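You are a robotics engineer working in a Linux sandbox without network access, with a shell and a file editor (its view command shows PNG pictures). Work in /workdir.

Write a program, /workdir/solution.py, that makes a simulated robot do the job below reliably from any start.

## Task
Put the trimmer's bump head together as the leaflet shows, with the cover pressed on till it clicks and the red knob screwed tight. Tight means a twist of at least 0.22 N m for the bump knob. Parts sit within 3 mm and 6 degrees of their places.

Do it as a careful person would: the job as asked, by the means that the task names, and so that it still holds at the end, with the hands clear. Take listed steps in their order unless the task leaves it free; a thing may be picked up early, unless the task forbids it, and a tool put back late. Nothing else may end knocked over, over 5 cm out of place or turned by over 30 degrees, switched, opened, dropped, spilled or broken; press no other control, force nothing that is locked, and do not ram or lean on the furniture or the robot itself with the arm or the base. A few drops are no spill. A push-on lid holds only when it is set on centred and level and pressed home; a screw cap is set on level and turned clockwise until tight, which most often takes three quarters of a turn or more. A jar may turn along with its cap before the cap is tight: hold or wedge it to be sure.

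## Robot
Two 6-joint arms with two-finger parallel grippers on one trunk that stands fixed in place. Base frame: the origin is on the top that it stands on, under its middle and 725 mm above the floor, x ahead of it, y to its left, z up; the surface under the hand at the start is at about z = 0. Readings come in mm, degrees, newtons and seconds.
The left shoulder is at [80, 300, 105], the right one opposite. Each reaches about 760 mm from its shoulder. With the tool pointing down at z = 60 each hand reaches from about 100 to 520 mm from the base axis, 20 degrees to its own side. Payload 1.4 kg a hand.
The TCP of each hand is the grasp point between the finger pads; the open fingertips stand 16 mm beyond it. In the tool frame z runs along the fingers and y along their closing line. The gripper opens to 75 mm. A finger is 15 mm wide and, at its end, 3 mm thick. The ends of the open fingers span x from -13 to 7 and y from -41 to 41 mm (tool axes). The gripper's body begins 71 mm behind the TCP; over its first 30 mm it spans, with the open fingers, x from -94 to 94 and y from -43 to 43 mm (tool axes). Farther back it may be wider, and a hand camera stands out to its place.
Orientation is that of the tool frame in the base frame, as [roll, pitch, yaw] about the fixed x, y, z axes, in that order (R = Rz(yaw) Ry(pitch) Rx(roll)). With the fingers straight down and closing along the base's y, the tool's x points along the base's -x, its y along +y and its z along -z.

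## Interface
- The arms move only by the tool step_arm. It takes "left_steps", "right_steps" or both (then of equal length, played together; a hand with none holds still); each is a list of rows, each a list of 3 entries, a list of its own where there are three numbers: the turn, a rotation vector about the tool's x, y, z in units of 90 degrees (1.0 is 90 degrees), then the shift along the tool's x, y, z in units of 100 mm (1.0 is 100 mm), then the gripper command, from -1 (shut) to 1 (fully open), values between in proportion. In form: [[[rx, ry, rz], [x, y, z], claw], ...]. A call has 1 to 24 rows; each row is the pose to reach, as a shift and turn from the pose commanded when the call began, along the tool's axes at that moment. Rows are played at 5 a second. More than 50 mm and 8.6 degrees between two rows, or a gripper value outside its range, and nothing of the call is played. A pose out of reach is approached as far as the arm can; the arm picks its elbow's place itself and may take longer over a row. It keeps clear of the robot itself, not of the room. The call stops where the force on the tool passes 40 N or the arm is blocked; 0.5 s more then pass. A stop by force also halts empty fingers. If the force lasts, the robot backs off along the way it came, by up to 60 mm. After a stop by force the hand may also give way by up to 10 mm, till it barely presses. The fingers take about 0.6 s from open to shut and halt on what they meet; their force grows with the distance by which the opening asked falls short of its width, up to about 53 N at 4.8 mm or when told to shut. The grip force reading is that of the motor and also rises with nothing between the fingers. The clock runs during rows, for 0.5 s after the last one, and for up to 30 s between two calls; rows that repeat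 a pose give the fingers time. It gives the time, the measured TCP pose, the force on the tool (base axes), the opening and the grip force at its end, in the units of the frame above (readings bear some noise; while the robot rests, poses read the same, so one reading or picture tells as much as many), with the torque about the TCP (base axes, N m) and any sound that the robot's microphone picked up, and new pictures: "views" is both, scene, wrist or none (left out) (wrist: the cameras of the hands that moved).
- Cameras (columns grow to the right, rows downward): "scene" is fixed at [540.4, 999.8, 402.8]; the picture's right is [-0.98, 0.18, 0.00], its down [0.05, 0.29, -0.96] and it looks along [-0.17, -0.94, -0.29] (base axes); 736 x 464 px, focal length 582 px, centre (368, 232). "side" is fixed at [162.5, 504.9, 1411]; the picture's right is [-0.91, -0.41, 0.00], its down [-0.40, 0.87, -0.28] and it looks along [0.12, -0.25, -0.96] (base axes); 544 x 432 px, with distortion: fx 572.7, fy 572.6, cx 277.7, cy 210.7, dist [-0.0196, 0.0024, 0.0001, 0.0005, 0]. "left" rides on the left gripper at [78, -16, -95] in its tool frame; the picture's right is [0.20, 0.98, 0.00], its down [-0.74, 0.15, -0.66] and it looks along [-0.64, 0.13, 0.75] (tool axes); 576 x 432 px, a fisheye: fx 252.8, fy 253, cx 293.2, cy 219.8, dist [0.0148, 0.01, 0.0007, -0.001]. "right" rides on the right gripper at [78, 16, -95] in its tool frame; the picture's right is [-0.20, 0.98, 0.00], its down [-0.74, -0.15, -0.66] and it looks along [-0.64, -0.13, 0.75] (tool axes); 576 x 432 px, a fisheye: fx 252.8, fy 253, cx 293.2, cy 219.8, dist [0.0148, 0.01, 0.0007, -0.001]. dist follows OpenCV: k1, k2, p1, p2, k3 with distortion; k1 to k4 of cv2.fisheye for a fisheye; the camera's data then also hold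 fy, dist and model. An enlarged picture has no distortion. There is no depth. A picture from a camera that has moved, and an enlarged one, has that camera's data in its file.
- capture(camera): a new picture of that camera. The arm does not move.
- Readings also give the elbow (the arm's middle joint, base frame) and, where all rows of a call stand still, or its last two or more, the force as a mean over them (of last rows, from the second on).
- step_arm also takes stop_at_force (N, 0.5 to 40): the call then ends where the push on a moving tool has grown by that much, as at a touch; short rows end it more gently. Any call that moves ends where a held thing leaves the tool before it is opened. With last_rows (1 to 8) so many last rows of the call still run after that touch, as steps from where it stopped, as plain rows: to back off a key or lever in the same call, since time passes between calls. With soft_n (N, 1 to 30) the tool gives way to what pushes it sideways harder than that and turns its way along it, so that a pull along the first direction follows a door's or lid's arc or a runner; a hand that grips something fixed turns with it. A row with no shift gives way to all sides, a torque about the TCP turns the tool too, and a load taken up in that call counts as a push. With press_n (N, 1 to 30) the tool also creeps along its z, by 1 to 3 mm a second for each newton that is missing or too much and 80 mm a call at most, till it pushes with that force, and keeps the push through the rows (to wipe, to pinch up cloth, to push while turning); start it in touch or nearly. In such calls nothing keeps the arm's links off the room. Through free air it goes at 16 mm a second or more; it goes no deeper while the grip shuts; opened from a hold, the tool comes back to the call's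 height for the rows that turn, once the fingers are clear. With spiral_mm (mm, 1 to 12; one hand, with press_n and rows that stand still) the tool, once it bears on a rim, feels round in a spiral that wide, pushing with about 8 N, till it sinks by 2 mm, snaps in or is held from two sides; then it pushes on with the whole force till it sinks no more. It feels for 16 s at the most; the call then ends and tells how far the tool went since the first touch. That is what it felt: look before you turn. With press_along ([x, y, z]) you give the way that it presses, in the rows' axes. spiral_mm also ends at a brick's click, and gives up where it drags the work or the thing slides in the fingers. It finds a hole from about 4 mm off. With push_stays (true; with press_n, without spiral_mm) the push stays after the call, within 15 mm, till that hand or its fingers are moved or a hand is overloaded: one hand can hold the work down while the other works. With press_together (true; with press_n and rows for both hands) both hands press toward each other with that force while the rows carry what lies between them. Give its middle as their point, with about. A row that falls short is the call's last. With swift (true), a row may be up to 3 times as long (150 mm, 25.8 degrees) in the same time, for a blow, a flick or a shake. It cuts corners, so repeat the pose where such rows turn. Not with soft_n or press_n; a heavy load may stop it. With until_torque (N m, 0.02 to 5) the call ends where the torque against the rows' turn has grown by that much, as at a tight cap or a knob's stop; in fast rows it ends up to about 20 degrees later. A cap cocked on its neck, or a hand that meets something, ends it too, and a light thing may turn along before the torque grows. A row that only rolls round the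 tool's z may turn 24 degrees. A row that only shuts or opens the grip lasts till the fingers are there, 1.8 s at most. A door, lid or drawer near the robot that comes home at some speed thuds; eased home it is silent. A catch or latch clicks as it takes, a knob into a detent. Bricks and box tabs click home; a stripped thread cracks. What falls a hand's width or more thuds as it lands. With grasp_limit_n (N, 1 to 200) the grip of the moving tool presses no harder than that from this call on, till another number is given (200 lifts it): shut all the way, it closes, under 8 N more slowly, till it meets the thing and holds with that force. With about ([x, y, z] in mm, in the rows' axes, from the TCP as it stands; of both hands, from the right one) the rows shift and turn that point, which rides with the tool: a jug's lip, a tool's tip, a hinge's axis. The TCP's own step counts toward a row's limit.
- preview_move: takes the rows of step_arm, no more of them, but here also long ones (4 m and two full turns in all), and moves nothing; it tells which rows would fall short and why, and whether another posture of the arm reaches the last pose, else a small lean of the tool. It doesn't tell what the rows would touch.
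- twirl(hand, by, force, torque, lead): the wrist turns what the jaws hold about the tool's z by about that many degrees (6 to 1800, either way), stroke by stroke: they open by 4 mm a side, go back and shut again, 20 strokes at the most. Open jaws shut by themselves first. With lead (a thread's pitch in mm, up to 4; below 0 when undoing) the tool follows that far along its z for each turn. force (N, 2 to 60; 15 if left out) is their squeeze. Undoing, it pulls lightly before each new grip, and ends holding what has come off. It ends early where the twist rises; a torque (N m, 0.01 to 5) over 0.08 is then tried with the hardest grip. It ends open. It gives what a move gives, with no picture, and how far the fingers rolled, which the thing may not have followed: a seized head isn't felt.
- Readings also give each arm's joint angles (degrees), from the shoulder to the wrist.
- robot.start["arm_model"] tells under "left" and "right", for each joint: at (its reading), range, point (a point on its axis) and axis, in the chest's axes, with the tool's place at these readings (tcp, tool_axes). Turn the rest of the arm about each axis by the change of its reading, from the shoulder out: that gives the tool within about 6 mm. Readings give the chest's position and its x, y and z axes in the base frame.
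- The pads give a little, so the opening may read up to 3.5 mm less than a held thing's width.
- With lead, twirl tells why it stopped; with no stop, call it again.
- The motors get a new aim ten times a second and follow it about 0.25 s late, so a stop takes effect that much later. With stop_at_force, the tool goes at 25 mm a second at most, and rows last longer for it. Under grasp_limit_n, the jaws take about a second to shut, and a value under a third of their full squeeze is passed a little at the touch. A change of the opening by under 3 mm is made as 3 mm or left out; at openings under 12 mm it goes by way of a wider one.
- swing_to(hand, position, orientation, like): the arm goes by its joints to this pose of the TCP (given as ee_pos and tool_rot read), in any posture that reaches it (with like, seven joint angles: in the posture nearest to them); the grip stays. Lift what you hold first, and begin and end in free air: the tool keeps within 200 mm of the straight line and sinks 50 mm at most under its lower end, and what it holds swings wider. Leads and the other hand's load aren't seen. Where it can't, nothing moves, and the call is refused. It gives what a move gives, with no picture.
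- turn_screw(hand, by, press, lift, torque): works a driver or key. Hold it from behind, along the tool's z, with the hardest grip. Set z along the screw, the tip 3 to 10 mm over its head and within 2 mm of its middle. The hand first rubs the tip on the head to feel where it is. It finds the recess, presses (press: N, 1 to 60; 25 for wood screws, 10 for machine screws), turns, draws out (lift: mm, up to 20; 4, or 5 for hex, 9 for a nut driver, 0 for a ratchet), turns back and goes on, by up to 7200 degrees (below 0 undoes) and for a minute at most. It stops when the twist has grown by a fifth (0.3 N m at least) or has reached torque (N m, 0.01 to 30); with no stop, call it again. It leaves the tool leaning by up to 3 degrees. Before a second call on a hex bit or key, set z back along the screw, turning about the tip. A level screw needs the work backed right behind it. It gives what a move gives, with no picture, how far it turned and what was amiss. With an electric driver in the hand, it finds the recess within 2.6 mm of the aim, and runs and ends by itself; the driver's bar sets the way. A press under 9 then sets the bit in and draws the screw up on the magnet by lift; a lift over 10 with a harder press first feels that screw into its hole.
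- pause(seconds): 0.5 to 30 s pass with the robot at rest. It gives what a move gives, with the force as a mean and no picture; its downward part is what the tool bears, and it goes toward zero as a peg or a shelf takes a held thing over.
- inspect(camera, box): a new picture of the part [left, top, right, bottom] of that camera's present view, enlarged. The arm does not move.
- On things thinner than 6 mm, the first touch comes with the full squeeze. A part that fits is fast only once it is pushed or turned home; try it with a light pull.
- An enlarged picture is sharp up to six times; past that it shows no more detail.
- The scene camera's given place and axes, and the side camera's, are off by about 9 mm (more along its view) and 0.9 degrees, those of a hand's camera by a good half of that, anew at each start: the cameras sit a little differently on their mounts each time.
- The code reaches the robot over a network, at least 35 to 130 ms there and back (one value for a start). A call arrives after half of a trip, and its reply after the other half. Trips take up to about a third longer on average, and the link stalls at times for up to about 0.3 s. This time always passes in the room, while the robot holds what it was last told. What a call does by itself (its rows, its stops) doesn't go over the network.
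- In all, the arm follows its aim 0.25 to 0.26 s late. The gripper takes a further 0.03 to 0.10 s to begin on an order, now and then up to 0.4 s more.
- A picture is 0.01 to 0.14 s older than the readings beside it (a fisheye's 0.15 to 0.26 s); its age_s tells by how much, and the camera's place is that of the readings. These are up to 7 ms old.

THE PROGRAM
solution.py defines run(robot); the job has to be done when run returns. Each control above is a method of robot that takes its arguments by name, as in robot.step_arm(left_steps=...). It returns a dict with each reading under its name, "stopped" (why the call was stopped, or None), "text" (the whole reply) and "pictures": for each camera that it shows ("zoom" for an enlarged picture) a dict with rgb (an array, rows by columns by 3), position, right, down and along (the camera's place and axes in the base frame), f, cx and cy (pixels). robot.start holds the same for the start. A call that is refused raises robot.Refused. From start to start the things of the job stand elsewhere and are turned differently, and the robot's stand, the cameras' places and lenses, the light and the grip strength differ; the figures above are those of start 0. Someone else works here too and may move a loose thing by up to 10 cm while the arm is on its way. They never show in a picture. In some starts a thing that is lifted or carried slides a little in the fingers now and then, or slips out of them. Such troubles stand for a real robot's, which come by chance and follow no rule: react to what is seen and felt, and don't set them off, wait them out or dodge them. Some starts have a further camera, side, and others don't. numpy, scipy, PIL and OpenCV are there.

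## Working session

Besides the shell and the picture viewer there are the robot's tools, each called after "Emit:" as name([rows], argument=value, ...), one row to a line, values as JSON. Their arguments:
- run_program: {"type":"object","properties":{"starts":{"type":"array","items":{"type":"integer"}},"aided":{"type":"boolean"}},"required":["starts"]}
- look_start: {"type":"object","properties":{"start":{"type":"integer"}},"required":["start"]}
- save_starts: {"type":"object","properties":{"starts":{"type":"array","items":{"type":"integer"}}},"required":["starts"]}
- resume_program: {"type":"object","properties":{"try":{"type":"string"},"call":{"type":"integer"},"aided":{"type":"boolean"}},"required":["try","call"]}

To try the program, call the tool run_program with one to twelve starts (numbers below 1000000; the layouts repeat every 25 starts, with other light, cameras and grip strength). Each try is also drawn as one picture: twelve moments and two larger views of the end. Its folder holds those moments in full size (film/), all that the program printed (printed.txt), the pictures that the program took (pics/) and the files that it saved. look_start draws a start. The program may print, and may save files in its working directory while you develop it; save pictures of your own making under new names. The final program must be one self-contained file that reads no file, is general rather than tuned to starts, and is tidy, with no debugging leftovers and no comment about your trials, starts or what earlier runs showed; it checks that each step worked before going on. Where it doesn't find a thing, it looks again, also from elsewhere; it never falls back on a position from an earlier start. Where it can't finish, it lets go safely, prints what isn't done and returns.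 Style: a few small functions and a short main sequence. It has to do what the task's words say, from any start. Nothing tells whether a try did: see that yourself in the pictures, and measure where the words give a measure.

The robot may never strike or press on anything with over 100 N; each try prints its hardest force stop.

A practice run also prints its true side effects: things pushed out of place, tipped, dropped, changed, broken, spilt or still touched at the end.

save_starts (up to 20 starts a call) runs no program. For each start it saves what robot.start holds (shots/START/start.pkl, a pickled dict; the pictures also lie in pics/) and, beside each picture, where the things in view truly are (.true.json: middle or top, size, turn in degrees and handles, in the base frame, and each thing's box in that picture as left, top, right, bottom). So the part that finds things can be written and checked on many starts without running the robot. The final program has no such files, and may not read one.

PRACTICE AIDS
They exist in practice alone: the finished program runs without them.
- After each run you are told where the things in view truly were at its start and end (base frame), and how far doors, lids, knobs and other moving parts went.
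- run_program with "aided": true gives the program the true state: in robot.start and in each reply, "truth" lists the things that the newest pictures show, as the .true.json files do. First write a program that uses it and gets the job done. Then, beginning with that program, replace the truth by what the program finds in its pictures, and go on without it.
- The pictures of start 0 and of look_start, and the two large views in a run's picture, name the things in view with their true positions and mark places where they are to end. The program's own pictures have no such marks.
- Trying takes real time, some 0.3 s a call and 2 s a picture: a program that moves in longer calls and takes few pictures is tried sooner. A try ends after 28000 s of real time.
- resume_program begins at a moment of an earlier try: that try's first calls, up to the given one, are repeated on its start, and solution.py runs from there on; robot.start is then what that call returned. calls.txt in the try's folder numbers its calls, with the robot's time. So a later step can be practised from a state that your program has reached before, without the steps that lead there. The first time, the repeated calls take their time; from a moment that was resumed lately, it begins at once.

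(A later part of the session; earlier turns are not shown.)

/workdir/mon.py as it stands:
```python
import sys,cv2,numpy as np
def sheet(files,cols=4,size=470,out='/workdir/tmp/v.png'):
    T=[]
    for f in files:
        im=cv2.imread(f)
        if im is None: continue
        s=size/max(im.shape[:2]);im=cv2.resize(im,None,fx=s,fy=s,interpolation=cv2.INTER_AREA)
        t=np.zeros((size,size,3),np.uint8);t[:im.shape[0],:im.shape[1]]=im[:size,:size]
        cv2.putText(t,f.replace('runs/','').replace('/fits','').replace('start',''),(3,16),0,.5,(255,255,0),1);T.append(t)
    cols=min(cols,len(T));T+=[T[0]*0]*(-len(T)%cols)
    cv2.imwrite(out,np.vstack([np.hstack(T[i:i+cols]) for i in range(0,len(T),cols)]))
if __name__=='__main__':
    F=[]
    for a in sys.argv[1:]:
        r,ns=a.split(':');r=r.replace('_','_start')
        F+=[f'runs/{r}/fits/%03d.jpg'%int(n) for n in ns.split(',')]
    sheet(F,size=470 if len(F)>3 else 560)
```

Emit:
run_program(starts=[25,26,27,28,29,30,31,33,34,35,46,47])

```text
start 25: the program ran to its end; ended at 622 s after 377 calls; force stops 0; side effects: none; picture: runs/043_start25/film.png
truly, at the start (base frame, mm): line eyelet middle [529.0, 420.0, 8.0], turned -40.0 degrees; line eyelet middle [438.0, 375.0, 8.0], turned -25.0 degrees; coil spring middle [562.0, 150.0, 12.0], turned 115.0 degrees; line spool middle [160.0, 114.0, 24.0], turned -54.0 degrees; spool cover middle [128.0, -91.0, 11.0], turned -47.0 degrees; bump knob middle [282.0, 44.0, 13.0], turned 31.0 degrees; flower pot middle [346.0, -375.0, 37.0], turned -135.0 degrees; flower pot middle [233.0, -445.0, 60.0], turned -135.0 degrees; leaflet middle [687.0, 37.0, 133.0], turned -137.0 degrees
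truly, at the end (base frame, mm): line eyelet middle [346.0, 135.0, 74.0], turned -135.0 degrees; line eyelet middle [403.0, 190.0, 74.0], turned 45.0 degrees; coil spring middle [374.0, 163.0, 62.0], turned 114.0 degrees; line spool middle [375.0, 162.0, 78.0], turned -44.0 degrees; spool cover middle [375.0, 163.0, 87.0], turned 42.0 degrees; bump knob middle [375.0, 163.0, 114.0], turned 56.0 degrees; flower pot middle [233.0, -445.0, 60.0], turned -135.0 degrees; flower pot middle [346.0, -375.0, 37.0], turned -135.0 degrees
The bump head is assembled.
real 1298

start 26: the program ran to its end; ended at 636 s after 358 calls; force stops 0; side effects: none; picture: runs/043_start26/film.png
truly, at the start (base frame, mm): line eyelet middle [302.0, 116.0, 8.0], turned 129.0 degrees; line eyelet middle [523.0, 211.0, 8.0], turned -84.0 degrees; coil spring middle [266.0, 83.0, 12.0], turned -90.0 degrees; line spool middle [459.0, 382.0, 24.0], turned -76.0 degrees; spool cover middle [356.0, -48.0, 11.0], turned -111.0 degrees; bump knob middle [523.0, 80.0, 13.0], turned -6.0 degrees; flower pot middle [382.0, -410.0, 37.0], turned -135.0 degrees; flower pot middle [269.0, -481.0, 60.0], turned -135.0 degrees; leaflet middle [691.0, -21.0, 133.0], turned -141.0 degrees
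truly, at the end (base frame, mm): line eyelet middle [438.0, 156.0, 74.0], turned -134.0 degrees; line eyelet middle [382.0, 99.0, 74.0], turned 44.0 degrees; coil spring middle [411.0, 127.0, 62.0], turned -76.0 degrees; line spool middle [410.0, 127.0, 78.0], turned -135.0 degrees; spool cover middle [410.0, 127.0, 87.0], turned -96.0 degrees; bump knob middle [410.0, 127.0, 114.0], turned 42.0 degrees; flower pot middle [269.0, -481.0, 60.0], turned -135.0 degrees; flower pot middle [382.0, -410.0, 37.0], turned -135.0 degrees
The bump head is assembled.
real 1267

start 27: the program ran to its end; ended at 256 s after 163 calls; force stops 0; side effects: head eyelet1 is still touched; picture: runs/043_start27/film.png
truly, at the start (base frame, mm): line eyelet middle [224.0, 460.0, 8.0], turned -35.0 degrees; line eyelet middle [385.0, 306.0, 8.0], turned -25.0 degrees; coil spring middle [173.0, 494.0, 12.0], turned -39.0 degrees; line spool middle [180.0, 172.0, 24.0], turned 49.0 degrees; spool cover middle [267.0, 51.0, 11.0], turned -85.0 degrees; bump knob middle [197.0, 387.0, 13.0], turned 73.0 degrees; flower pot middle [580.0, -250.0, 60.0], turned -90.0 degrees; flower pot middle [610.0, -120.0, 37.0], turned -90.0 degrees; twine ball middle [580.0, 780.0, 34.0], turned -90.0 degrees
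truly, at the end (base frame, mm): line eyelet middle [250.0, 320.0, 74.0], turned -90.0 degrees; line eyelet middle [249.0, 246.0, 139.0], turned 90.0 degrees; coil spring middle [173.0, 494.0, 12.0], turned -39.0 degrees; line spool middle [180.0, 172.0, 24.0], turned 49.0 degrees; spool cover middle [267.0, 51.0, 11.0], turned -85.0 degrees; bump knob middle [197.0, 387.0, 13.0], turned 73.0 degrees; leaflet middle [541.0, 256.0, 133.0], turned -89.0 degrees; flower pot middle [580.0, -250.0, 60.0], turned -90.0 degrees; flower pot middle [610.0, -120.0, 37.0], turned -90.0 degrees
Trying again: an eyelet doesn't go into its slot.
Stopped: there is no room to put the part down. Not done: eyelet, spring, spool, cover, knob
The hands couldn't be drawn back: there is no room to put the part down.
real 620

start 28: the program ran to its end; ended at 637 s after 374 calls; force stops 0; side effects: none; picture: runs/043_start28/film.png
truly, at the start (base frame, mm): line eyelet middle [365.0, 331.0, 8.0], turned -159.0 degrees; line eyelet middle [470.0, 57.0, 8.0], turned 125.0 degrees; coil spring middle [327.0, 164.0, 12.0], turned 154.0 degrees; line spool middle [506.0, 161.0, 24.0], turned 148.0 degrees; spool cover middle [188.0, -42.0, 11.0], turned -34.0 degrees; bump knob middle [425.0, -5.0, 13.0], turned 172.0 degrees; flower pot middle [346.0, -445.0, 37.0], turned -135.0 degrees; flower pot middle [233.0, -516.0, 60.0], turned -135.0 degrees; leaflet middle [581.0, -104.0, 133.0], turned -130.0 degrees
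truly, at the end (base frame, mm): line eyelet middle [403.0, 120.0, 74.0], turned -135.0 degrees; line eyelet middle [346.0, 63.0, 74.0], turned -135.0 degrees; coil spring middle [375.0, 93.0, 62.0], turned 169.0 degrees; line spool middle [375.0, 92.0, 78.0], turned 136.0 degrees; spool cover middle [375.0, 92.0, 87.0], turned 12.0 degrees; bump knob middle [375.0, 92.0, 114.0], turned -106.0 degrees; flower pot middle [346.0, -445.0, 37.0], turned -135.0 degrees; flower pot middle [233.0, -516.0, 60.0], turned -135.0 degrees; leaflet middle [581.0, -104.0, 133.0], turned -130.0 degrees
Trying again: the eyelet isn't where it was.
The bump head is assembled.
real 1292

start 29: the program ran to its end; ended at 637 s after 374 calls; force stops 0; side effects: none; picture: runs/043_start29/film.png
truly, at the start (base frame, mm): line eyelet middle [209.0, 181.0, 8.0], turned 78.0 degrees; line eyelet middle [363.0, -116.0, 8.0], turned 130.0 degrees; coil spring middle [395.0, 144.0, 12.0], turned -50.0 degrees; line spool middle [412.0, -34.0, 24.0], turned -21.0 degrees; spool cover middle [256.0, -146.0, 11.0], turned -16.0 degrees; bump knob middle [142.0, 84.0, 13.0], turned 108.0 degrees; flower pot middle [311.0, -481.0, 37.0], turned -135.0 degrees; flower pot middle [198.0, -552.0, 60.0], turned -135.0 degrees; leaflet middle [593.0, -131.0, 133.0], turned -138.0 degrees
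truly, at the end (base frame, mm): line eyelet middle [367.0, 85.0, 74.0], turned -134.0 degrees; line eyelet middle [311.0, 28.0, 74.0], turned -135.0 degrees; coil spring middle [340.0, 57.0, 62.0], turned -97.0 degrees; line spool middle [340.0, 57.0, 78.0], turned -45.0 degrees; spool cover middle [339.0, 57.0, 87.0], turned -61.0 degrees; bump knob middle [339.0, 57.0, 114.0], turned 146.0 degrees; flower pot middle [311.0, -481.0, 37.0], turned -135.0 degrees; flower pot middle [198.0, -552.0, 60.0], turned -135.0 degrees; leaflet middle [593.0, -131.0, 133.0], turned -138.0 degrees
The bump head is assembled.
real 1292

start 30: the program ran to its end; ended at 763 s after 447 calls; force stops 0; side effects: none; picture: runs/043_start30/film.png
truly, at the start (base frame, mm): line eyelet middle [329.0, 248.0, 8.0], turned 97.0 degrees; line eyelet middle [541.0, 297.0, 8.0], turned 77.0 degrees; coil spring middle [430.0, 39.0, 12.0], turned -135.0 degrees; line spool middle [249.0, 78.0, 24.0], turned -45.0 degrees; spool cover middle [236.0, -88.0, 11.0], turned 50.0 degrees; bump knob middle [431.0, -43.0, 13.0], turned -86.0 degrees; flower pot middle [382.0, -410.0, 37.0], turned -135.0 degrees; flower pot middle [269.0, -481.0, 60.0], turned -135.0 degrees; leaflet middle [549.0, -149.0, 133.0], turned -136.0 degrees
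truly, at the end (base frame, mm): line eyelet middle [382.0, 99.0, 74.0], turned -135.0 degrees; coil spring middle [411.0, 127.0, 62.0], turned -121.0 degrees; line spool middle [410.0, 127.0, 78.0], turned -45.0 degrees; spool cover middle [410.0, 127.0, 87.0], turned 81.0 degrees; bump knob middle [410.0, 127.0, 114.0], turned -146.0 degrees; flower pot middle [269.0, -481.0, 60.0], turned -135.0 degrees; flower pot middle [382.0, -410.0, 37.0], turned -135.0 degrees; leaflet middle [549.0, -149.0, 133.0], turned -136.0 degrees
Trying again: the knob isn't where it was.
The bump head is assembled.
real 1473

start 31: the program ran to its end; ended at 668 s after 385 calls; force stops 0; side effects: none; picture: runs/043_start31/film.png
truly, at the start (base frame, mm): line eyelet middle [186.0, 151.0, 8.0], turned -87.0 degrees; line eyelet middle [262.0, 97.0, 8.0], turned -130.0 degrees; coil spring middle [334.0, 209.0, 12.0], turned -107.0 degrees; line spool middle [193.0, 47.0, 24.0], turned 0.0 degrees; spool cover middle [288.0, -137.0, 11.0], turned 154.0 degrees; bump knob middle [411.0, -223.0, 13.0], turned 138.0 degrees; leaflet middle [547.0, 106.0, 133.0], turned -98.0 degrees; flower pot middle [710.0, -320.0, 37.0], turned -90.0 degrees; flower pot middle [680.0, -450.0, 60.0], turned -90.0 degrees; twine ball middle [680.0, 580.0, 34.0], turned -90.0 degrees
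truly, at the end (base frame, mm): line eyelet middle [350.0, 40.0, 74.0], turned -90.0 degrees; line eyelet middle [350.0, 120.0, 74.0], turned -89.0 degrees; coil spring middle [351.0, 80.0, 62.0], turned -91.0 degrees; line spool middle [350.0, 80.0, 78.0], turned 89.0 degrees; spool cover middle [350.0, 80.0, 87.0], turned -177.0 degrees; bump knob middle [350.0, 80.0, 114.0], turned 145.0 degrees; leaflet middle [547.0, 106.0, 133.0], turned -98.0 degrees
The bump head is assembled.
real 1388

start 33: the program ran to its end; ended at 635 s after 384 calls; force stops 0; side effects: none; picture: runs/043_start33/film.png
truly, at the start (base frame, mm): line eyelet middle [380.0, 235.0, 8.0], turned 172.0 degrees; line eyelet middle [436.0, -8.0, 8.0], turned -19.0 degrees; coil spring middle [438.0, 338.0, 12.0], turned 108.0 degrees; line spool middle [251.0, 1.0, 24.0], turned -115.0 degrees; spool cover middle [222.0, -157.0, 11.0], turned 140.0 degrees; bump knob middle [274.0, 101.0, 13.0], turned -25.0 degrees; flower pot middle [382.0, -410.0, 37.0], turned -135.0 degrees; flower pot middle [269.0, -481.0, 60.0], turned -135.0 degrees; leaflet middle [648.0, -30.0, 133.0], turned -137.0 degrees
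truly, at the end (base frame, mm): line eyelet middle [438.0, 155.0, 74.0], turned -135.0 degrees; line eyelet middle [382.0, 99.0, 74.0], turned 46.0 degrees; coil spring middle [411.0, 127.0, 62.0], turned 78.0 degrees; line spool middle [411.0, 128.0, 78.0], turned -135.0 degrees; spool cover middle [410.0, 127.0, 87.0], turned -174.0 degrees; bump knob middle [410.0, 127.0, 114.0], turned -33.0 degrees; flower pot middle [269.0, -481.0, 60.0], turned -135.0 degrees; flower pot middle [382.0, -410.0, 37.0], turned -135.0 degrees
Trying again: the arm's way is blocked.
The bump head is assembled.
real 1200

start 34: the program ran to its end; ended at 622 s after 351 calls; force stops 0; side effects: none; picture: runs/043_start34/film.png
truly, at the start (base frame, mm): line eyelet middle [318.0, -78.0, 8.0], turned 12.0 degrees; line eyelet middle [247.0, -16.0, 8.0], turned 84.0 degrees; coil spring middle [352.0, 264.0, 12.0], turned -148.0 degrees; line spool middle [383.0, 2.0, 24.0], turned 31.0 degrees; spool cover middle [161.0, -118.0, 11.0], turned -176.0 degrees; bump knob middle [455.0, 214.0, 13.0], turned 42.0 degrees; flower pot middle [276.0, -445.0, 37.0], turned -135.0 degrees; flower pot middle [163.0, -516.0, 60.0], turned -135.0 degrees; leaflet middle [506.0, -106.0, 133.0], turned -134.0 degrees
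truly, at the end (base frame, mm): line eyelet middle [276.0, 64.0, 74.0], turned -135.0 degrees; line eyelet middle [332.0, 121.0, 74.0], turned -135.0 degrees; coil spring middle [305.0, 91.0, 62.0], turned 165.0 degrees; line spool middle [304.0, 92.0, 78.0], turned -47.0 degrees; spool cover middle [304.0, 92.0, 87.0], turned -145.0 degrees; bump knob middle [304.0, 92.0, 114.0], turned 18.0 degrees; flower pot middle [276.0, -445.0, 37.0], turned -135.0 degrees; flower pot middle [163.0, -516.0, 60.0], turned -135.0 degrees; leaflet middle [506.0, -106.0, 133.0], turned -134.0 degrees
Trying again: the spring isn't where it was.
The bump head is assembled.
real 1196

start 35: the program ran to its end; ended at 617 s after 353 calls; force stops 0; side effects: none; picture: runs/043_start35/film.png
truly, at the start (base frame, mm): line eyelet middle [461.0, 96.0, 8.0], turned -122.0 degrees; line eyelet middle [446.0, -209.0, 8.0], turned -112.0 degrees; coil spring middle [500.0, -149.0, 12.0], turned 70.0 degrees; line spool middle [400.0, 1.0, 24.0], turned 130.0 degrees; spool cover middle [259.0, 44.0, 11.0], turned -33.0 degrees; bump knob middle [166.0, -113.0, 13.0], turned 97.0 degrees; leaflet middle [379.0, -411.0, 133.0], turned -177.0 degrees
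truly, at the end (base frame, mm): line eyelet middle [340.0, -101.0, 74.0], turned 180.0 degrees; line eyelet middle [420.0, -100.0, 74.0], turned 0.0 degrees; coil spring middle [380.0, -100.0, 62.0], turned 54.0 degrees; line spool middle [380.0, -100.0, 78.0], turned 90.0 degrees; spool cover middle [380.0, -100.0, 87.0], turned -62.0 degrees; bump knob middle [380.0, -100.0, 114.0], turned 74.0 degrees; leaflet middle [379.0, -411.0, 133.0], turned -177.0 degrees; flower pot middle [-20.0, -460.0, 37.0], turned 180.0 degrees
Trying again: the spool isn't where it was.
The bump head is assembled.
real 1237

start 46: the program ran to its end; ended at 1256 s after 679 calls; force stops 0; side effects: none; picture: runs/043_start46/film.png
truly, at the start (base frame, mm): line eyelet middle [494.0, 142.0, 8.0], turned 107.0 degrees; line eyelet middle [476.0, 259.0, 8.0], turned 35.0 degrees; coil spring middle [316.0, 142.0, 12.0], turned 55.0 degrees; line spool middle [275.0, 266.0, 24.0], turned 28.0 degrees; spool cover middle [254.0, -214.0, 11.0], turned 92.0 degrees; bump knob middle [239.0, 106.0, 13.0], turned -119.0 degrees; flower pot middle [346.0, -445.0, 37.0], turned -135.0 degrees; flower pot middle [233.0, -516.0, 60.0], turned -135.0 degrees; leaflet middle [683.0, -27.0, 133.0], turned -143.0 degrees
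truly, at the end (base frame, mm): line eyelet middle [404.0, 120.0, 74.0], turned -136.0 degrees; line eyelet middle [347.0, 64.0, 74.0], turned 44.0 degrees; coil spring middle [374.0, 92.0, 62.0], turned 56.0 degrees; line spool middle [375.0, 92.0, 78.0], turned -45.0 degrees; spool cover middle [375.0, 92.0, 87.0], turned 137.0 degrees; bump knob middle [375.0, 92.0, 114.0], turned 57.0 degrees; flower pot middle [346.0, -445.0, 37.0], turned -135.0 degrees; flower pot middle [233.0, -516.0, 60.0], turned -135.0 degrees
Trying again: the eyelet isn't where it was.
Trying again: the knob doesn't screw down tight.
The bump head is assembled.
real 2375

start 47: the program ran to its end; ended at 225 s after 142 calls; force stops 0; side effects: none; picture: runs/043_start47/film.png
truly, at the start (base frame, mm): line eyelet middle [272.0, 89.0, 8.0], turned -148.0 degrees; line eyelet middle [18.0, 164.0, 8.0], turned -15.0 degrees; coil spring middle [222.0, -6.0, 12.0], turned -62.0 degrees; line spool middle [664.0, 75.0, 24.0], turned -77.0 degrees; spool cover middle [543.0, 79.0, 11.0], turned -98.0 degrees; bump knob middle [203.0, 187.0, 13.0], turned 136.0 degrees; leaflet middle [451.0, 374.0, 133.0], turned -6.0 degrees; flower pot middle [770.0, 460.0, 37.0], turned 0.0 degrees
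truly, at the end (base frame, mm): line eyelet middle [272.0, 89.0, 8.0], turned -148.0 degrees; line eyelet middle [18.0, 164.0, 8.0], turned -15.0 degrees; coil spring middle [222.0, -6.0, 12.0], turned -62.0 degrees; line spool middle [664.0, 75.0, 24.0], turned -77.0 degrees; spool cover middle [543.0, 79.0, 11.0], turned -98.0 degrees; bump knob middle [203.0, 187.0, 13.0], turned 136.0 degrees; leaflet middle [451.0, 374.0, 133.0], turned -6.0 degrees; twine ball middle [-130.0, 430.0, 34.0], turned 0.0 degrees
Stopped: the arm's way is blocked. Not done: eyelet, eyelet, spring, spool, cover, knob
real 476
```

```bash
cd /workdir; grep -v "fit " runs/043_start27/dbg.txt | cut -c1-200 | tail -75
```

```text
[33] saved install0 65 real 215
[34] move eyelet left 18 6.0 True [254.  317.9  66. ]
[37] held across 0.5 deeper -0.3
[37] saved hover 76 real 242
[38] held across 0.1 deeper 0.1
[39] held across 0.0 deeper 0.0
[40] held across 0.1 deeper -0.1
[40] rim [46.  -1.6 83.2] lag [-0.7 -1.  -8.5]
[41] held across 0.1 deeper -1.2
[41] try 0 [ 0.3 -0.1 -7.6] [-0.  -0.2  0.1] 0.1 lag [-0.1 -0.6 -1. ]
[42] seated eyelet 0.50 [ 0.3 -0.2 -0.1] [ 0.4 -0.  -0.3] 50 50 23 23 16 16 16 16 19
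[43] saved install1 92 real 302
[44] move eyelet left 18 6.0 True [253.9 238.1  66. ]
[47] held across 0.5 deeper 0.2
[47] saved hover 102 real 329
[48] held across 0.1 deeper 0.7
[49] held across 0.0 deeper 0.8
[50] held across 0.0 deeper 0.7
[50] rim [-41.4  -0.2  75.6] lag [-0.6 -0.4 -1.5]
[51] held across 0.1 deeper 8.3
[51] try 0 [-0.4  0.8  7.4] [-0.5 -0.4 -0.5] 0.8 lag [ 0.3  0.  -8.7]
[52] held across 0.0 deeper 8.1
[52] try 1 [-0.4  0.3  7.3] [-0.4 -0.5 -0.7] 0.8 lag [ 0.2  0.8 -8.4]
[53] held across 0.1 deeper 7.1
[53] try 2 [ 0.2 -2.1  7.4] [-0.5 -0.5 -1. ] 0.9 lag [-1.6  0.3 -8.6]
[54] held across 0.0 deeper 7.8
[54] try 3 [0.9 1.  7.3] [-0.6 -0.5 -0.8] 0.9 lag [ 0.1 -0.7 -8.6]
[55] held across 0.0 deeper 8.0
[55] try 4 [0.2 0.2 7.3] [-0.7 -0.6 -0.6] 0.9 lag [ 0.2 -0.2 -8.5]
[56] held across 0.0 deeper 8.0
[56] try 5 [-0.6 -0.4  7.2] [-0.6 -0.6 -0.6] 0.8 lag [-0.1  0.2 -8.4]
[57] held across 0.0 deeper 8.1
[57] try 6 [0.4 0.  7.3] [-0.6 -0.7 -0.6] 0.9 lag [ 0.2 -0.1 -8.4]
[58] held across 0.0 deeper 8.1
[58] try 7 [ 0.1 -0.8  7.3] [-0.6 -0.7 -1.3] 0.8 lag [-0.9  0.1 -8.5]
[59] held across 0.0 deeper 8.3
[59] try 8 [-0.1  0.   7.3] [-1.2 -0.6 -0.7] 0.8 lag [-0.  -0.3 -8.5]
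[60] held across 0.0 deeper 8.2
[60] try 9 [-0.4 -0.6  7.2] [-0.8 -0.5 -0.6] 0.8 lag [-0.5  0.  -8.6]
[61] held across 0.0 deeper 8.2
[61] try 10 [0.6 0.7 7.3] [-1.1 -0.5 -0.9] 0.8 lag [ 0.1 -0.4 -8.6]
[62] held across 0.0 deeper 7.6
[62] try 11 [ 0.2 -0.8  7.2] [-0.9 -0.5 -1.6] 0.8 lag [-0.1 -0.6 -8.5]
[63] held across 0.0 deeper 8.0
[63] try 12 [ 0.4 -0.5  7.2] [-0.5 -0.5 -0.7] 0.8 lag [-0.6 -0.7 -8.3]
[64] held across 0.0 deeper 7.9
[64] try 13 [-0.6 -0.2  7.2] [-1.1 -0.4 -0.5] 0.8 lag [-0.5  0.1 -8.6]
[65] held across 0.0 deeper 7.9
[65] try 14 [0.1 0.1 7.2] [-0.3 -0.4 -1.4] 0.8 lag [-0.2 -0.1 -8.5]
[66] held across 0.0 deeper 8.0
[66] try 15 [-0.   0.2  7.2] [-0.9 -0.3 -1.2] 0.8 lag [-0.1  0.2 -8.6]
[67] held across 0.0 deeper 7.5
[67] try 16 [-0.3  0.3  7.1] [-0.1 -0.4 -0.1] 0.8 lag [ 0.2 -0.2 -8.4]
[68] held across 0.0 deeper 7.7
[68] try 17 [ 0.9 -1.4  7.1] [-0.4 -0.4 -0.5] 0.8 lag [-0.9 -0.3 -8.4]
[69] held across 0.1 deeper 8.1
[69] try 18 [-0.7  0.3  7.1] [-0.8 -0.2 -2. ] 0.8 lag [-0.4  0.3 -8.3]
[70] held across 0.0 deeper 7.9
[70] try 19 [ 0.5 -0.2  7.1] [-0.6 -0.2 -1. ] 0.8 lag [-0.2 -0.6 -8.4]
[71] held across 0.0 deeper 7.9
[71] try 20 [ 0. -0.  7.] [-0.3 -0.2  0.1] 0.8 lag [-0.2  0.2 -8.4]
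[72] held across 0.0 deeper 7.7
[72] try 21 [-0.9  0.2  7. ] [-0.1 -0.2 -1.4] 0.8 lag [-0.2 -0.2 -8.4]
[73] held across 0.0 deeper 8.1
[73] try 22 [0.6 0.2 7. ] [-0.5 -0.1 -1.2] 0.8 lag [ 0.6  0.2 -8.3]
[74] held across 0.0 deeper 7.7
[74] try 23 [ 0.5 -0.2  7. ] [-0.7 -0.1 -0.8] 0.8 lag [-0.2  0.  -8.3]
[74] FAILED an eyelet doesn't go into its slot
[74] saved clear 159 real 607
[74] FAILED there is no room to put the part down
[74] saved clear 161 real 615
[74] FAILED there is no room to put the part down
```

```bash
cd /workdir; tail -30 runs/043_start47/dbg.txt | cut -c1-330; echo; grep -B6 -A3 FAILED runs/043_start33/dbg.txt | cut -c1-400
```

```text
[44] fit eyelet 0.24/0.56 [199.5 201.6   0.3] moved [-0.5 -7.4  0.3] [ 0.1  0.1 41.4]
[45] fit eyelet 0.46/0.14 [433.9  77.8  -0.1] moved [-18.1  27.8  -0.1] [-0.   0.  32.1]
[46] fit spool 0.21/1.00 [523.8  37.6  -0.8] moved [-0.2 -0.4 -0.8] [-0.4  0.2 31.1]
[47] fit eyelet 0.15/0.75 [228.2 -13.4   0.7] moved [-4.8 -9.4  0.7] [  0.    0.  -23.6]
[48] fit eyelet 0.30/0.63 [227.5  -4.3  -0.2] moved [ 6.5 23.7 -0.2] [  0.1  -0.  -83. ]
[49] fit eyelet 0.47/0.75 [275.8  80.    0.1] moved [-2.2 12.   0.1] [ 0.   0.1 31.8]
[50] fit eyelet 0.17/0.37 [303.7  50.4  -0.3] moved [ 1.7 15.4 -0.3] [-0.   0.  -0.1]
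[51] fit eyelet 0.03/1.00 [ 124.3 -229.4   -0. ] moved [ 23.3 -15.4  -0. ] [  0.    0.  -74.7]
[52] fit eyelet 0.11/1.00 [484.9  59.8   0. ] moved [2.9 9.8 0. ] [ -0.1  -0.2 -22.9]
[53] fit eyelet 0.00/0.00 [ 125.1 -272.     0. ] moved [ 24.1 -13.    0. ] [  0.   0. -90.]
[54] fit eyelet 0.07/1.00 [486.   53.    0.6] moved [10.  33.   0.6] [-0.  -0.  17.5]
[55] fit eyelet 0.15/0.80 [285.1  84.8  -0.3] moved [-10.9 -28.2  -0.3] [ 0.  -0.  19.8]
[56] fit eyelet 0.04/1.00 [ 51.1 -57.    0.1] moved [  1.1 -14.    0.1] [ -0.   -0.  -90.9]
[57] fit eyelet 0.09/1.00 [520.7   9.   -0.1] moved [-21.3 -11.   -0.1] [ 0.   0.  73.3]
[58] fit eyelet 0.09/1.00 [446.1 -16.9  -0.3] moved [-14.9  20.1  -0.3] [ 0.  -0.  -1.4]
[59] fit eyelet 0.00/0.00 [229.  132.7   0. ] moved [-25.   16.7   0. ] [  0.   0. -90.]
[60] fit eyelet 0.10/1.00 [374.8 580.8  -0.4] moved [  6.8 -24.2  -0.4] [  0.    0.  -89.7]
[61] fit eyelet 0.00/0.00 [279.8 173.1   0. ] moved [-4.2 -8.9  0. ] [  0.   0. -45.]
[62] fit eyelet 0.07/1.00 [232.4 326.3  -0. ] moved [ 5.4  6.3 -0. ] [ -0.   -0.  -13.4]
[63] fit eyelet 0.00/0.00 [158.6 211.7   0. ] moved [-20.4  11.7   0. ] [  0.   0. -90.]
[64] fit eyelet 0.00/0.00 [189.8 220.2   0. ] moved [-22.2  11.2   0. ] [  0.   0. -90.]
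[65] fit eyelet 0.35/1.00 [252.7 489.9   0.1] moved [ 7.7 -7.1  0.1] [-0.1  0.  -6. ]
[66] fit spool 0.15/0.59 [525.4  78.9  -0.3] moved [ 7.4 13.9 -0.3] [-0.  0. 30.]
[67] fit spool 0.23/0.96 [523.3  50.9   2.8] moved [-3.7 -5.1  2.8] [ 0.  -0.  14.3]
[68] fit spool 0.00/0.00 [640.7  96.9   0. ] moved [-27.3  25.9   0. ] [  0.   0. -45.]
[69] fit spool 0.11/0.79 [543.9  90.1  -1.4] moved [-10.1  10.1  -1.4] [-0.  -0.1 13.2]
[70] fit spool 0.22/0.95 [523.9  94.    3.1] moved [-0.1 -1.   3.1] [ -0.1  -0.1 -14.8]
[70] play left {} stopped in row 14 (left hand): the arm was blocked (forearm on something outside); the commanded pose is now the measured one [] at [141.6 473.1 229.1] F [0.8, 0.5, 0.5] [-0.05, -0.03, -0.01] w 0.0 t 221.0
[70] FAILED the arm's way is blocked
[70] saved clear 140 real 470

[99] move cover left 50 24.0 True [411.1 127.8  78. ]
[100] fit cover 0.38/0.99 [ 222.9 -158.7    4.6] moved [-0.2 -0.1 -0.1] [-0.9  0.1 -0. ]
[101] fit cover 0.33/0.98 [ 221.8 -158.5    4.1] moved [-1.1  0.2 -0.5] [-0.2  0.2 -0. ]
[102] fit cover 0.31/0.95 [ 221.2 -157.3   20.3] moved [ 0.1 -0.8  0.2] [-0.5  0.1  0. ]
[102] held across 0.6 deeper 0.5
[102] saved hover 222 real 697
[102] FAILED the arm's way is blocked
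[102] saved clear 222 real 697
[103] fit cover 0.48/1.00 [309.9   0.3   1.4] moved [-1.2 -0.5  1.4] [-0.5  0.  -0. ]
[103] move cover left 50 12.0 True [411.1 127.8  78. ]
```

```bash
cd /workdir; python3 mon.py 043_27:48,50,51,52,60,74; sed -n 1,200p runs/043_start27/dbg.txt | grep -E "^\[(4[6-9]|5[01])\]" | cut -c1-200
```

```text
[46] fit eyelet 0.62/1.00 [387.4 304.7  -0.1] moved [-0.1 -0.4 -0. ] [-0.   0.  -0.1]
[47] fit eyelet 0.48/0.69 [384.9 303.4  20.5] moved [-0.2 -0.4 -0.4] [-0.1  0.2  0.1]
[47] held across 0.5 deeper 0.2
[47] saved hover 102 real 329
[48] fit eyelet 0.57/0.68 [255.  236.   96.6] moved [-0.   0.5 -0.5] [ 0.3  0.5 -0.4]
[48] held across 0.1 deeper 0.7
[48] fit housing 0.48/0.53 [254.4 275.9  -0.3] moved [ 0.4 -2.1 -0.3] [-0.1  0.1 -0.1]
[49] fit eyelet 0.56/0.68 [253.5 237.   86.9] moved [-0.1  0.5 -0.6] [ 0.2  0.1 -0. ]
[49] held across 0.0 deeper 0.8
[49] fit housing 0.48/0.52 [254.4 276.   -0.2] moved [ 0.4 -2.  -0.2] [-0.1 -0.1 -0.1]
[50] fit eyelet 0.58/0.68 [254.4 235.3  75. ] moved [-0.1  0.5 -0.5] [0.  0.1 0.1]
[50] held across 0.0 deeper 0.7
[50] fit housing 0.45/0.45 [254.4 276.   -0.2] moved [ 0.4 -2.  -0.2] [-0.1 -0.  -0. ]
[50] rim [-41.4  -0.2  75.6] lag [-0.6 -0.4 -1.5]
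[51] fit eyelet 0.52/0.69 [253.1 240.9  83. ] moved [-1.1  5.6 -6.1] [ 0.3  0.  -0.1]
[51] held across 0.1 deeper 8.3
[51] fit housing 0.48/0.52 [254.5 276.1  -0.3] moved [ 0.5 -1.9 -0.3] [-0.1 -0.  -0.1]
[51] try 0 [-0.4  0.8  7.4] [-0.5 -0.4 -0.5] 0.8 lag [ 0.3  0.  -8.7]
```

View /workdir/tmp/v.png

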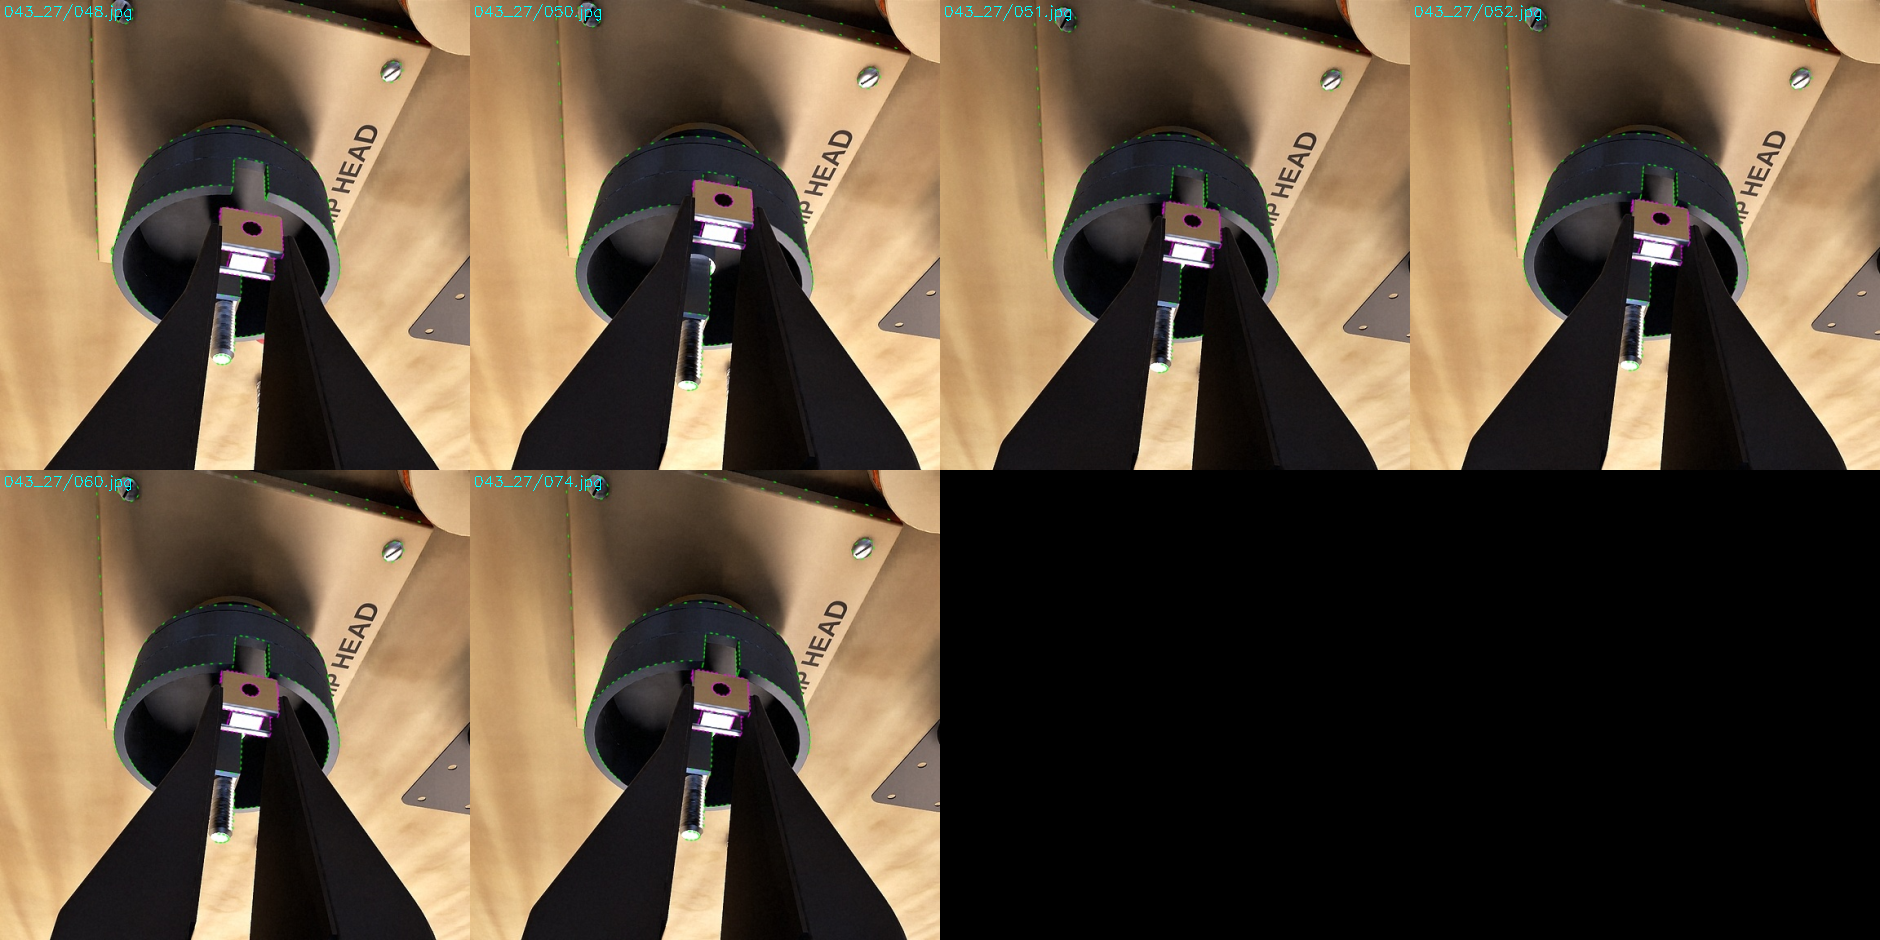

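```bash
cd /workdir; for d in runs/043_*; do echo $d $(grep -E "\] rim " $d/dbg.txt | sed 's/.*rim//' | tr -s ' ') tries $(grep -E "\] try " $d/dbg.txt | awk '{print $3}' | tr '\n' ' ' | cut -c1-60); done; grep -h seated runs/043_*/dbg.txt | cut -d' ' -f2- | sort | cut -c1-150
```

```text
runs/043_start25 [44.4 -0.2 83.9] lag [ -0.1 -0.9 -10.9] [-40.3 0.8 83.9] lag [ -0.7 -1.2 -11.7] tries 0 1 0
runs/043_start26 [42.4 -1.5 83.1] lag [ -0.2 -0.3 -10.6] [-41.1 0. 84.2] lag [-0.2 -1.1 -9.1] tries 0 1 0 1 2 3 4 5 6 7 8 9 10
runs/043_start27 [46. -1.6 83.2] lag [-0.7 -1. -8.5] [-41.4 -0.2 75.6] lag [-0.6 -0.4 -1.5] tries 0 0 1 2 3 4 5 6 7 8 9 10 11 12 13 14 15 16 17 18 19 20 21 22
runs/043_start28 [44.5 0.1 83.6] lag [ 0.4 0. -9.2] [-44. 0.2 83.9] lag [ 0.2 -0.6 -7.4] tries 0 1 2 3 4 5 6 7 8 9 10 11 12 13 14 0 1 2 3
runs/043_start29 [46.3 -1.3 84.6] lag [ -1.2 -0.9 -10.9] [-43.1 1.3 83.9] lag [ 0.6 -0.3 -7.6] tries 0 1 2 0 1 2 3 4 5 6 7 8 9 10
runs/043_start30 [-43.6 -0.1 83.6] lag [ 0.2 -0.3 -11.9] [45.1 0.2 82.8] lag [-0.2 -1.6 -4.9] tries 0 0 1 2 3
runs/043_start31 [47.3 -2.6 83.1] lag [-0.9 -1.7 -9.3] [-42.2 -3.9 83.2] lag [ -1.3 -1.6 -10.5] tries 0 1 2 0 1 2 3 4 5 6 7 8 9 10 11 12 13 14 15
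runs/043_start33 [44.3 0.2 83.9] lag [ -0.2 -1. -11.5] [-39.9 0.7 82.9] lag [-0.9 -1.2 -8.3] tries 0 1 0 1 2 3
runs/043_start34 [44.3 -1.6 83.6] lag [ 0. -0.8 -10.6] [-40.8 -2.4 84.8] lag [ -2. -0.7 -12.8] tries 0 1 2 3 0 1
runs/043_start35 [-40.1 3.7 82.7] lag [-0.2 -1.7 -6.5] [43.1 1.1 83.8] lag [ 0.8 -0.8 -7.7] tries 0 0
runs/043_start46 [44.1 0. 83.7] lag [ 1.1 -0.1 -11.5] [-44. -0.3 83. ] lag [ 0.3 -0.3 -10.4] tries 0 1 0 1 2
runs/043_start47 tries
seated cover 0.32 [-0.1  0.3  0.8] [-0.7  0.7 -0. ] 31 31 32 18 13 11 11 10 9 8 8 8 5 5 5 6 6 6 6 6 8 7
seated cover 0.34 [-0.3  0.   1.1] [-0.  -0.4 -0. ] 33 34 34 34 12 12 12 8 6 6 6 3 2 3 3 3 3 2 2 2 2 3
seated cover 0.36 [-0.1  0.5  0.9] [-0.7 -0.2 -0. ] 35 35 35 36 36 10 10 8 6 6 5 5 5 3 2 3 3 4 4 5 4 4
seated cover 0.37 [-0.1  0.4  0.7] [-0.7 -0.2 -0. ] 36 36 37 37 10 8 6 6 6 7 5 4 5 4 4 5 3 4 3 3 3 3
seated cover 0.38 [-0.   0.4  0.9] [-0.9 -0.1 -0. ] 37 38 38 38 11 11 6 6 6 5 3 2 3 3 3 2 4 4 4 5 4 4
seated cover 0.38 [-0.3  0.3  0.9] [-0.3 -0.5 -0. ] 37 37 37 38 13 12 12 7 6 4 4 4 2 2 2 2 2 2 2 3 3 3
seated cover 0.39 [-0.1  0.3  0.8] [-0.7 -0.3 -0. ] 39 39 39 14 15 15 7 7 7 7 4 3 4 4 4 3 6 6 4 4 4 4
seated cover 0.39 [-0.2  0.4  1.2] [-0.7 -0.3 -0. ] 39 39 39 39 39 12 10 6 6 5 6 5 4 3 3 2 2 3 3 4 4 4
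seated cover 0.41 [-0.   0.1  0.4] [-0.6 -0.2 -0. ] 41 40 40 13 13 13 6 9 6 6 6 3 3 5 5 3 4 4 3 3 5 5
seated cover 0.44 [-0.2  0.5  1.3] [-0.8 -0.3 -0. ] 43 43 43 44 12 13 11 9 9 6 6 6 4 5 6 6 6 5 6 6 7 7
seated eyelet 0.38 [ 0.   0.1 -0.4] [-0.2  0.2 -0. ] 38 32 33 19 16 21 23 22 26
seated eyelet 0.39 [ 0.  -0.4 -0.7] [0.8 0.5 0.3] 39 38 17 16 18 17 17 19 21
seated eyelet 0.41 [ 0.3 -0.1  0.1] [0.4 0.2 0.6] 40 41 40 16 14 16 16 17 17
seated eyelet 0.42 [-0.1 -0.1 -1.7] [-0.4  0.3  0.1] 42 19 19 11 16 9 11 13 7
seated eyelet 0.42 [0.1 0.2 1. ] [ 0.3 -0.1  0.4] 41 42 42 17 17 17 17 15 15
seated eyelet 0.43 [-0.1 -0.5 -0.1] [ 0.3 -0.   0.7] 43 43 19 19 10 12 12 13 12
seated eyelet 0.45 [-0.1  0.1  0.9] [-0.3 -1.   1.1] 44 45 45 45 19 20 20 20 20
seated eyelet 0.47 [ 0.1  0.2 -0.1] [-0.5 -0.3  0.6] 47 47 21 20 11 11 10 9 10
seated eyelet 0.47 [-0.1  0.   0.3] [-0.4 -0.1  0.2] 47 47 22 23 16 17 14 20 14
seated eyelet 0.48 [-0.2 -0.1 -0.7] [-0.   0.2 -0.1] 48 48 29 29 20 20 19 19 11
seated eyelet 0.49 [ 0.3  0.  -0.1] [ 0.2 -0.7  0.6] 48 49 24 22 19 19 18 19 20
seated eyelet 0.50 [ 0.3 -0.2 -0.1] [ 0.4 -0.  -0.3] 50 50 23 23 16 16 16 16 19
seated eyelet 0.51 [ 0.1  0.2 -0.4] [-0.6 -0.7  0.2] 51 51 20 20 15 15 15 15 19
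seated eyelet 0.51 [-0.1 -0.3  0.5] [0.9 0.1 0.1] 50 51 51 17 14 12 11 11 11
seated eyelet 0.55 [-0.2  0.1  0.7] [-0.5 -0.1 -0.1] 54 55 26 25 16 16 14 19 16
seated eyelet 0.55 [-0.4  0.   0.5] [-0.3 -0.2  1. ] 55 55 55 22 20 20 18 16 16
seated eyelet 0.56 [-0.3 -0.   0.5] [ 0.5 -0.  -0.3] 55 56 26 21 21 15 14 11 12
seated eyelet 0.59 [-0.1 -0.4 -0.7] [0.6 0.3 0.4] 59 59 18 19 12 12 13 13 9
seated eyelet 0.62 [-0.3 -0.   0.4] [ 0.5 -0.1 -0.9] 61 62 25 25 15 16 13 13 13
seated eyelet 0.62 [-0.3 -0.2  0.5] [-0.   0.   0.2] 62 62 30 30 21 21 20 20 20
seated eyelet 0.64 [-0.3  0.2 -0.1] [-0.1 -0.1 -0.8] 63 64 28 28 18 16 16 18 17
seated knob 0.33 [ 0.  -0.3  0.4] [ 0.6 -0.4  0. ] 33 32 30 30 8 7 7 8 9 9
seated knob 0.33 [ 0.1 -0.2 -0.4] [0.5 0.4 0. ] 33 33 33 32 11 9 8 9 9 9
seated knob 0.34 [-0.1 -0.2  0.9] [-0.  0. -0.] 34 34 33 33 32 8 10 9 11 10
seated knob 0.39 [ 0.2 -0.2  0.6] [0.5 0.3 0. ] 39 39 39 38 37 13 11 13 13 13
seated knob 0.39 [-0.2  0.   0. ] [ 0.1 -0.2  0. ] 39 39 38 38 8 6 14 14 14 14
seated knob 0.40 [-0.1  0.1  0.5] [-0.3 -0.3  0. ] 40 40 40 40 14 11 15 15 15 16
seated knob 0.45 [-0.1 -0.2  1.7] [ 0.4  0.3 -0. ] 45 45 44 44 43 15 14 12 14 14
seated knob 0.46 [ 0.1 -0.1  0.1] [ 0.  -0.2  0. ] 46 46 45 12 10 10 8 13 13 13
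seated knob 0.46 [-0.1 -0.2  1.2] [0.6 0.1 0. ] 46 46 45 45 44 10 8 16 16 16
seated knob 0.47 [-0.3 -0.   1.2] [0.4 0.1 0. ] 47 47 46 45 14 12 10 9 17 17
seated spool 0.44 [-0.1  0.2  1.2] [-0.5 -0.1  0.3] 43 44 44 44 10 10 10 11 10 15 15 15 8 8 6 3 3 3 3 3 2 3 2 2 3 3 3 4 2 3 5 5 4
seated spool 0.45 [0.1 0.3 0.6] [-0.4  0.1 -0.2] 44 45 45 45 13 11 15 15 15 19 19 19 19 8 7 7 7 5 4 6 6 3 3 3 3 4 3 3 4 4 4 4 3
seated spool 0.45 [0.2 0.2 1.2] [-0.8  0.1  0. ] 45 45 45 45 7 8 9 8 14 14 14 14 7 5 4 4 3 3 5 1 2 4 3 4 7 7 2 2 5 5 3 3 3
seated spool 0.47 [-0.   0.3  0.2] [-0.4  0.   0.4] 47 46 46 47 12 12 12 12 13 14 14 8 9 10 4 4 3 4 3 4 4 4 3 3 3 4 5 5 6 4 5 4 5
seated spool 0.50 [-0.2  0.1  0.6] [-0.3 -0.   0.1] 50 50 50 50 17 12 11 11 12 17 17 16 9 8 9 9 3 4 4 6 5 5 6 4 4 6 5 6 6 4 5 5 5
seated spool 0.50 [0.3 0.3 0.8] [-0.7  0.2 -0.1] 49 50 50 17 12 12 12 12 17 17 17 17 7 7 6 6 5 5 4 4 4 4 4 3 3 5 5 5 3 5 5 4 2
seated spool 0.51 [-0.2 -0.1  0.7] [ 0.  -0.5 -0.3] 51 51 51 51 11 10 9 8 14 14 14 14 7 6 4 3 2 2 2 2 1 4 4 3 2 2 2 2 2 2 1 2 5
seated spool 0.54 [ 0.   0.  -0.1] [-0.2  0.1  0.1] 54 54 54 12 12 13 11 11 18 18 18 18 7 6 7 6 6 3 3 4 4 4 3 5 5 7 6 4 4 6 8 8 6
seated spool 0.54 [-0.   0.2 -0.2] [-0.2 -0.   0. ] 54 54 54 54 11 13 13 14 19 19 19 8 7 9 6 6 7 5 4 4 3 3 3 2 4 5 4 3 3 4 4 5 4
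seated spool 0.57 [-0.1  0.1 -0.1] [-0.2 -0.   0.2] 57 57 57 14 14 12 12 11 17 17 17 18 7 7 5 5 5 5 4 3 3 3 4 3 3 3 4 4 4 8 8 5 5
seated spring 0.28 [0.4 0.1 2.6] [-0.2  0.6 -0. ] 25 28 28 22 22 16 11 11 11 11 11 12 12 12 8 7 5 5 5 3 4 4 4 5 5 3 3 4 4 3 3 3 4 4 4
seated spring 0.34 [-0.3  0.   0.8] [-0.4 -0.8 -0. ] 34 34 23 23 14 12 11 9 12 11 11 11 8 7 6 5 5 4 3 3 3 2 2 6 5 6 6 5 3 5 6 5 5 5 4
seated spring 0.36 [-0.  -0.   3.2] [ 0.1  0.  -0. ] 26 36 36 26 26 27 20 15 15 15 15 15 15 9 9 6 5 5 4 4 6 6 6 4 2 3 3 3 3 3 5 4 3 2 3
seated spring 0.37 [-0.2 -0.1  3.5] [-0.  -0.6 -0. ] 36 37 37 32 32 32 21 19 18 16 15 16 16 13 8 9 8 8 6 6 5 5 8 8 4 4 6 6 6 6 6 6 5 6 6
seated spring 0.38 [-0.2 -0.1  2.5] [ 0.7 -0.7  0. ] 38 38 37 37 37 27 18 18 18 14 15 15 15 15 8 8 7 8 7 5 5 6 6 6 6 5 6 6 5 5 5 4 6 5 5
seated spring 0.40 [0.4 0.1 1.4] [-0.2  1.5  0. ] 37 40 40 16 16 14 18 12 12 10 8 9 9 9 9 8 8 5 5 5 6 4 4 3 3 5 5 4 3 4 6 6 6 4 3
seated spring 0.41 [-0.  -0.   2.3] [1.2 0.7 0. ] 25 41 40 40 25 26 18 18 18 18 12 20 20 20 10 9 11 10 6 4 5 9 9 5 5 5 5 5 4 4 4 5 5 5 5
seated spring 0.42 [-0.1 -0.   0.1] [-0.4  0.1 -0. ] 42 33 26 26 22 20 18 15 16 14 16 13 13 7 5 5 4 5 5 5 3 2 2 5 5 4 6 6 6 5 4 6 5 8 6
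seated spring 0.43 [-0.   0.   1.5] [ 0.7  0.5 -0. ] 33 43 42 42 23 22 19 20 16 15 14 18 18 8 6 5 6 4 4 4 5 5 4 3 3 6 14 14 14 5 4 4 4 2 4
seated spring 0.44 [ 0.1 -0.   2.6] [-0.1 -0.2  0. ] 28 44 44 43 20 18 13 12 12 12 15 15 16 8 7 6 6 5 7 7 8 7 7 7 6 5 5 4 5 5 4 3 3 3 3
```

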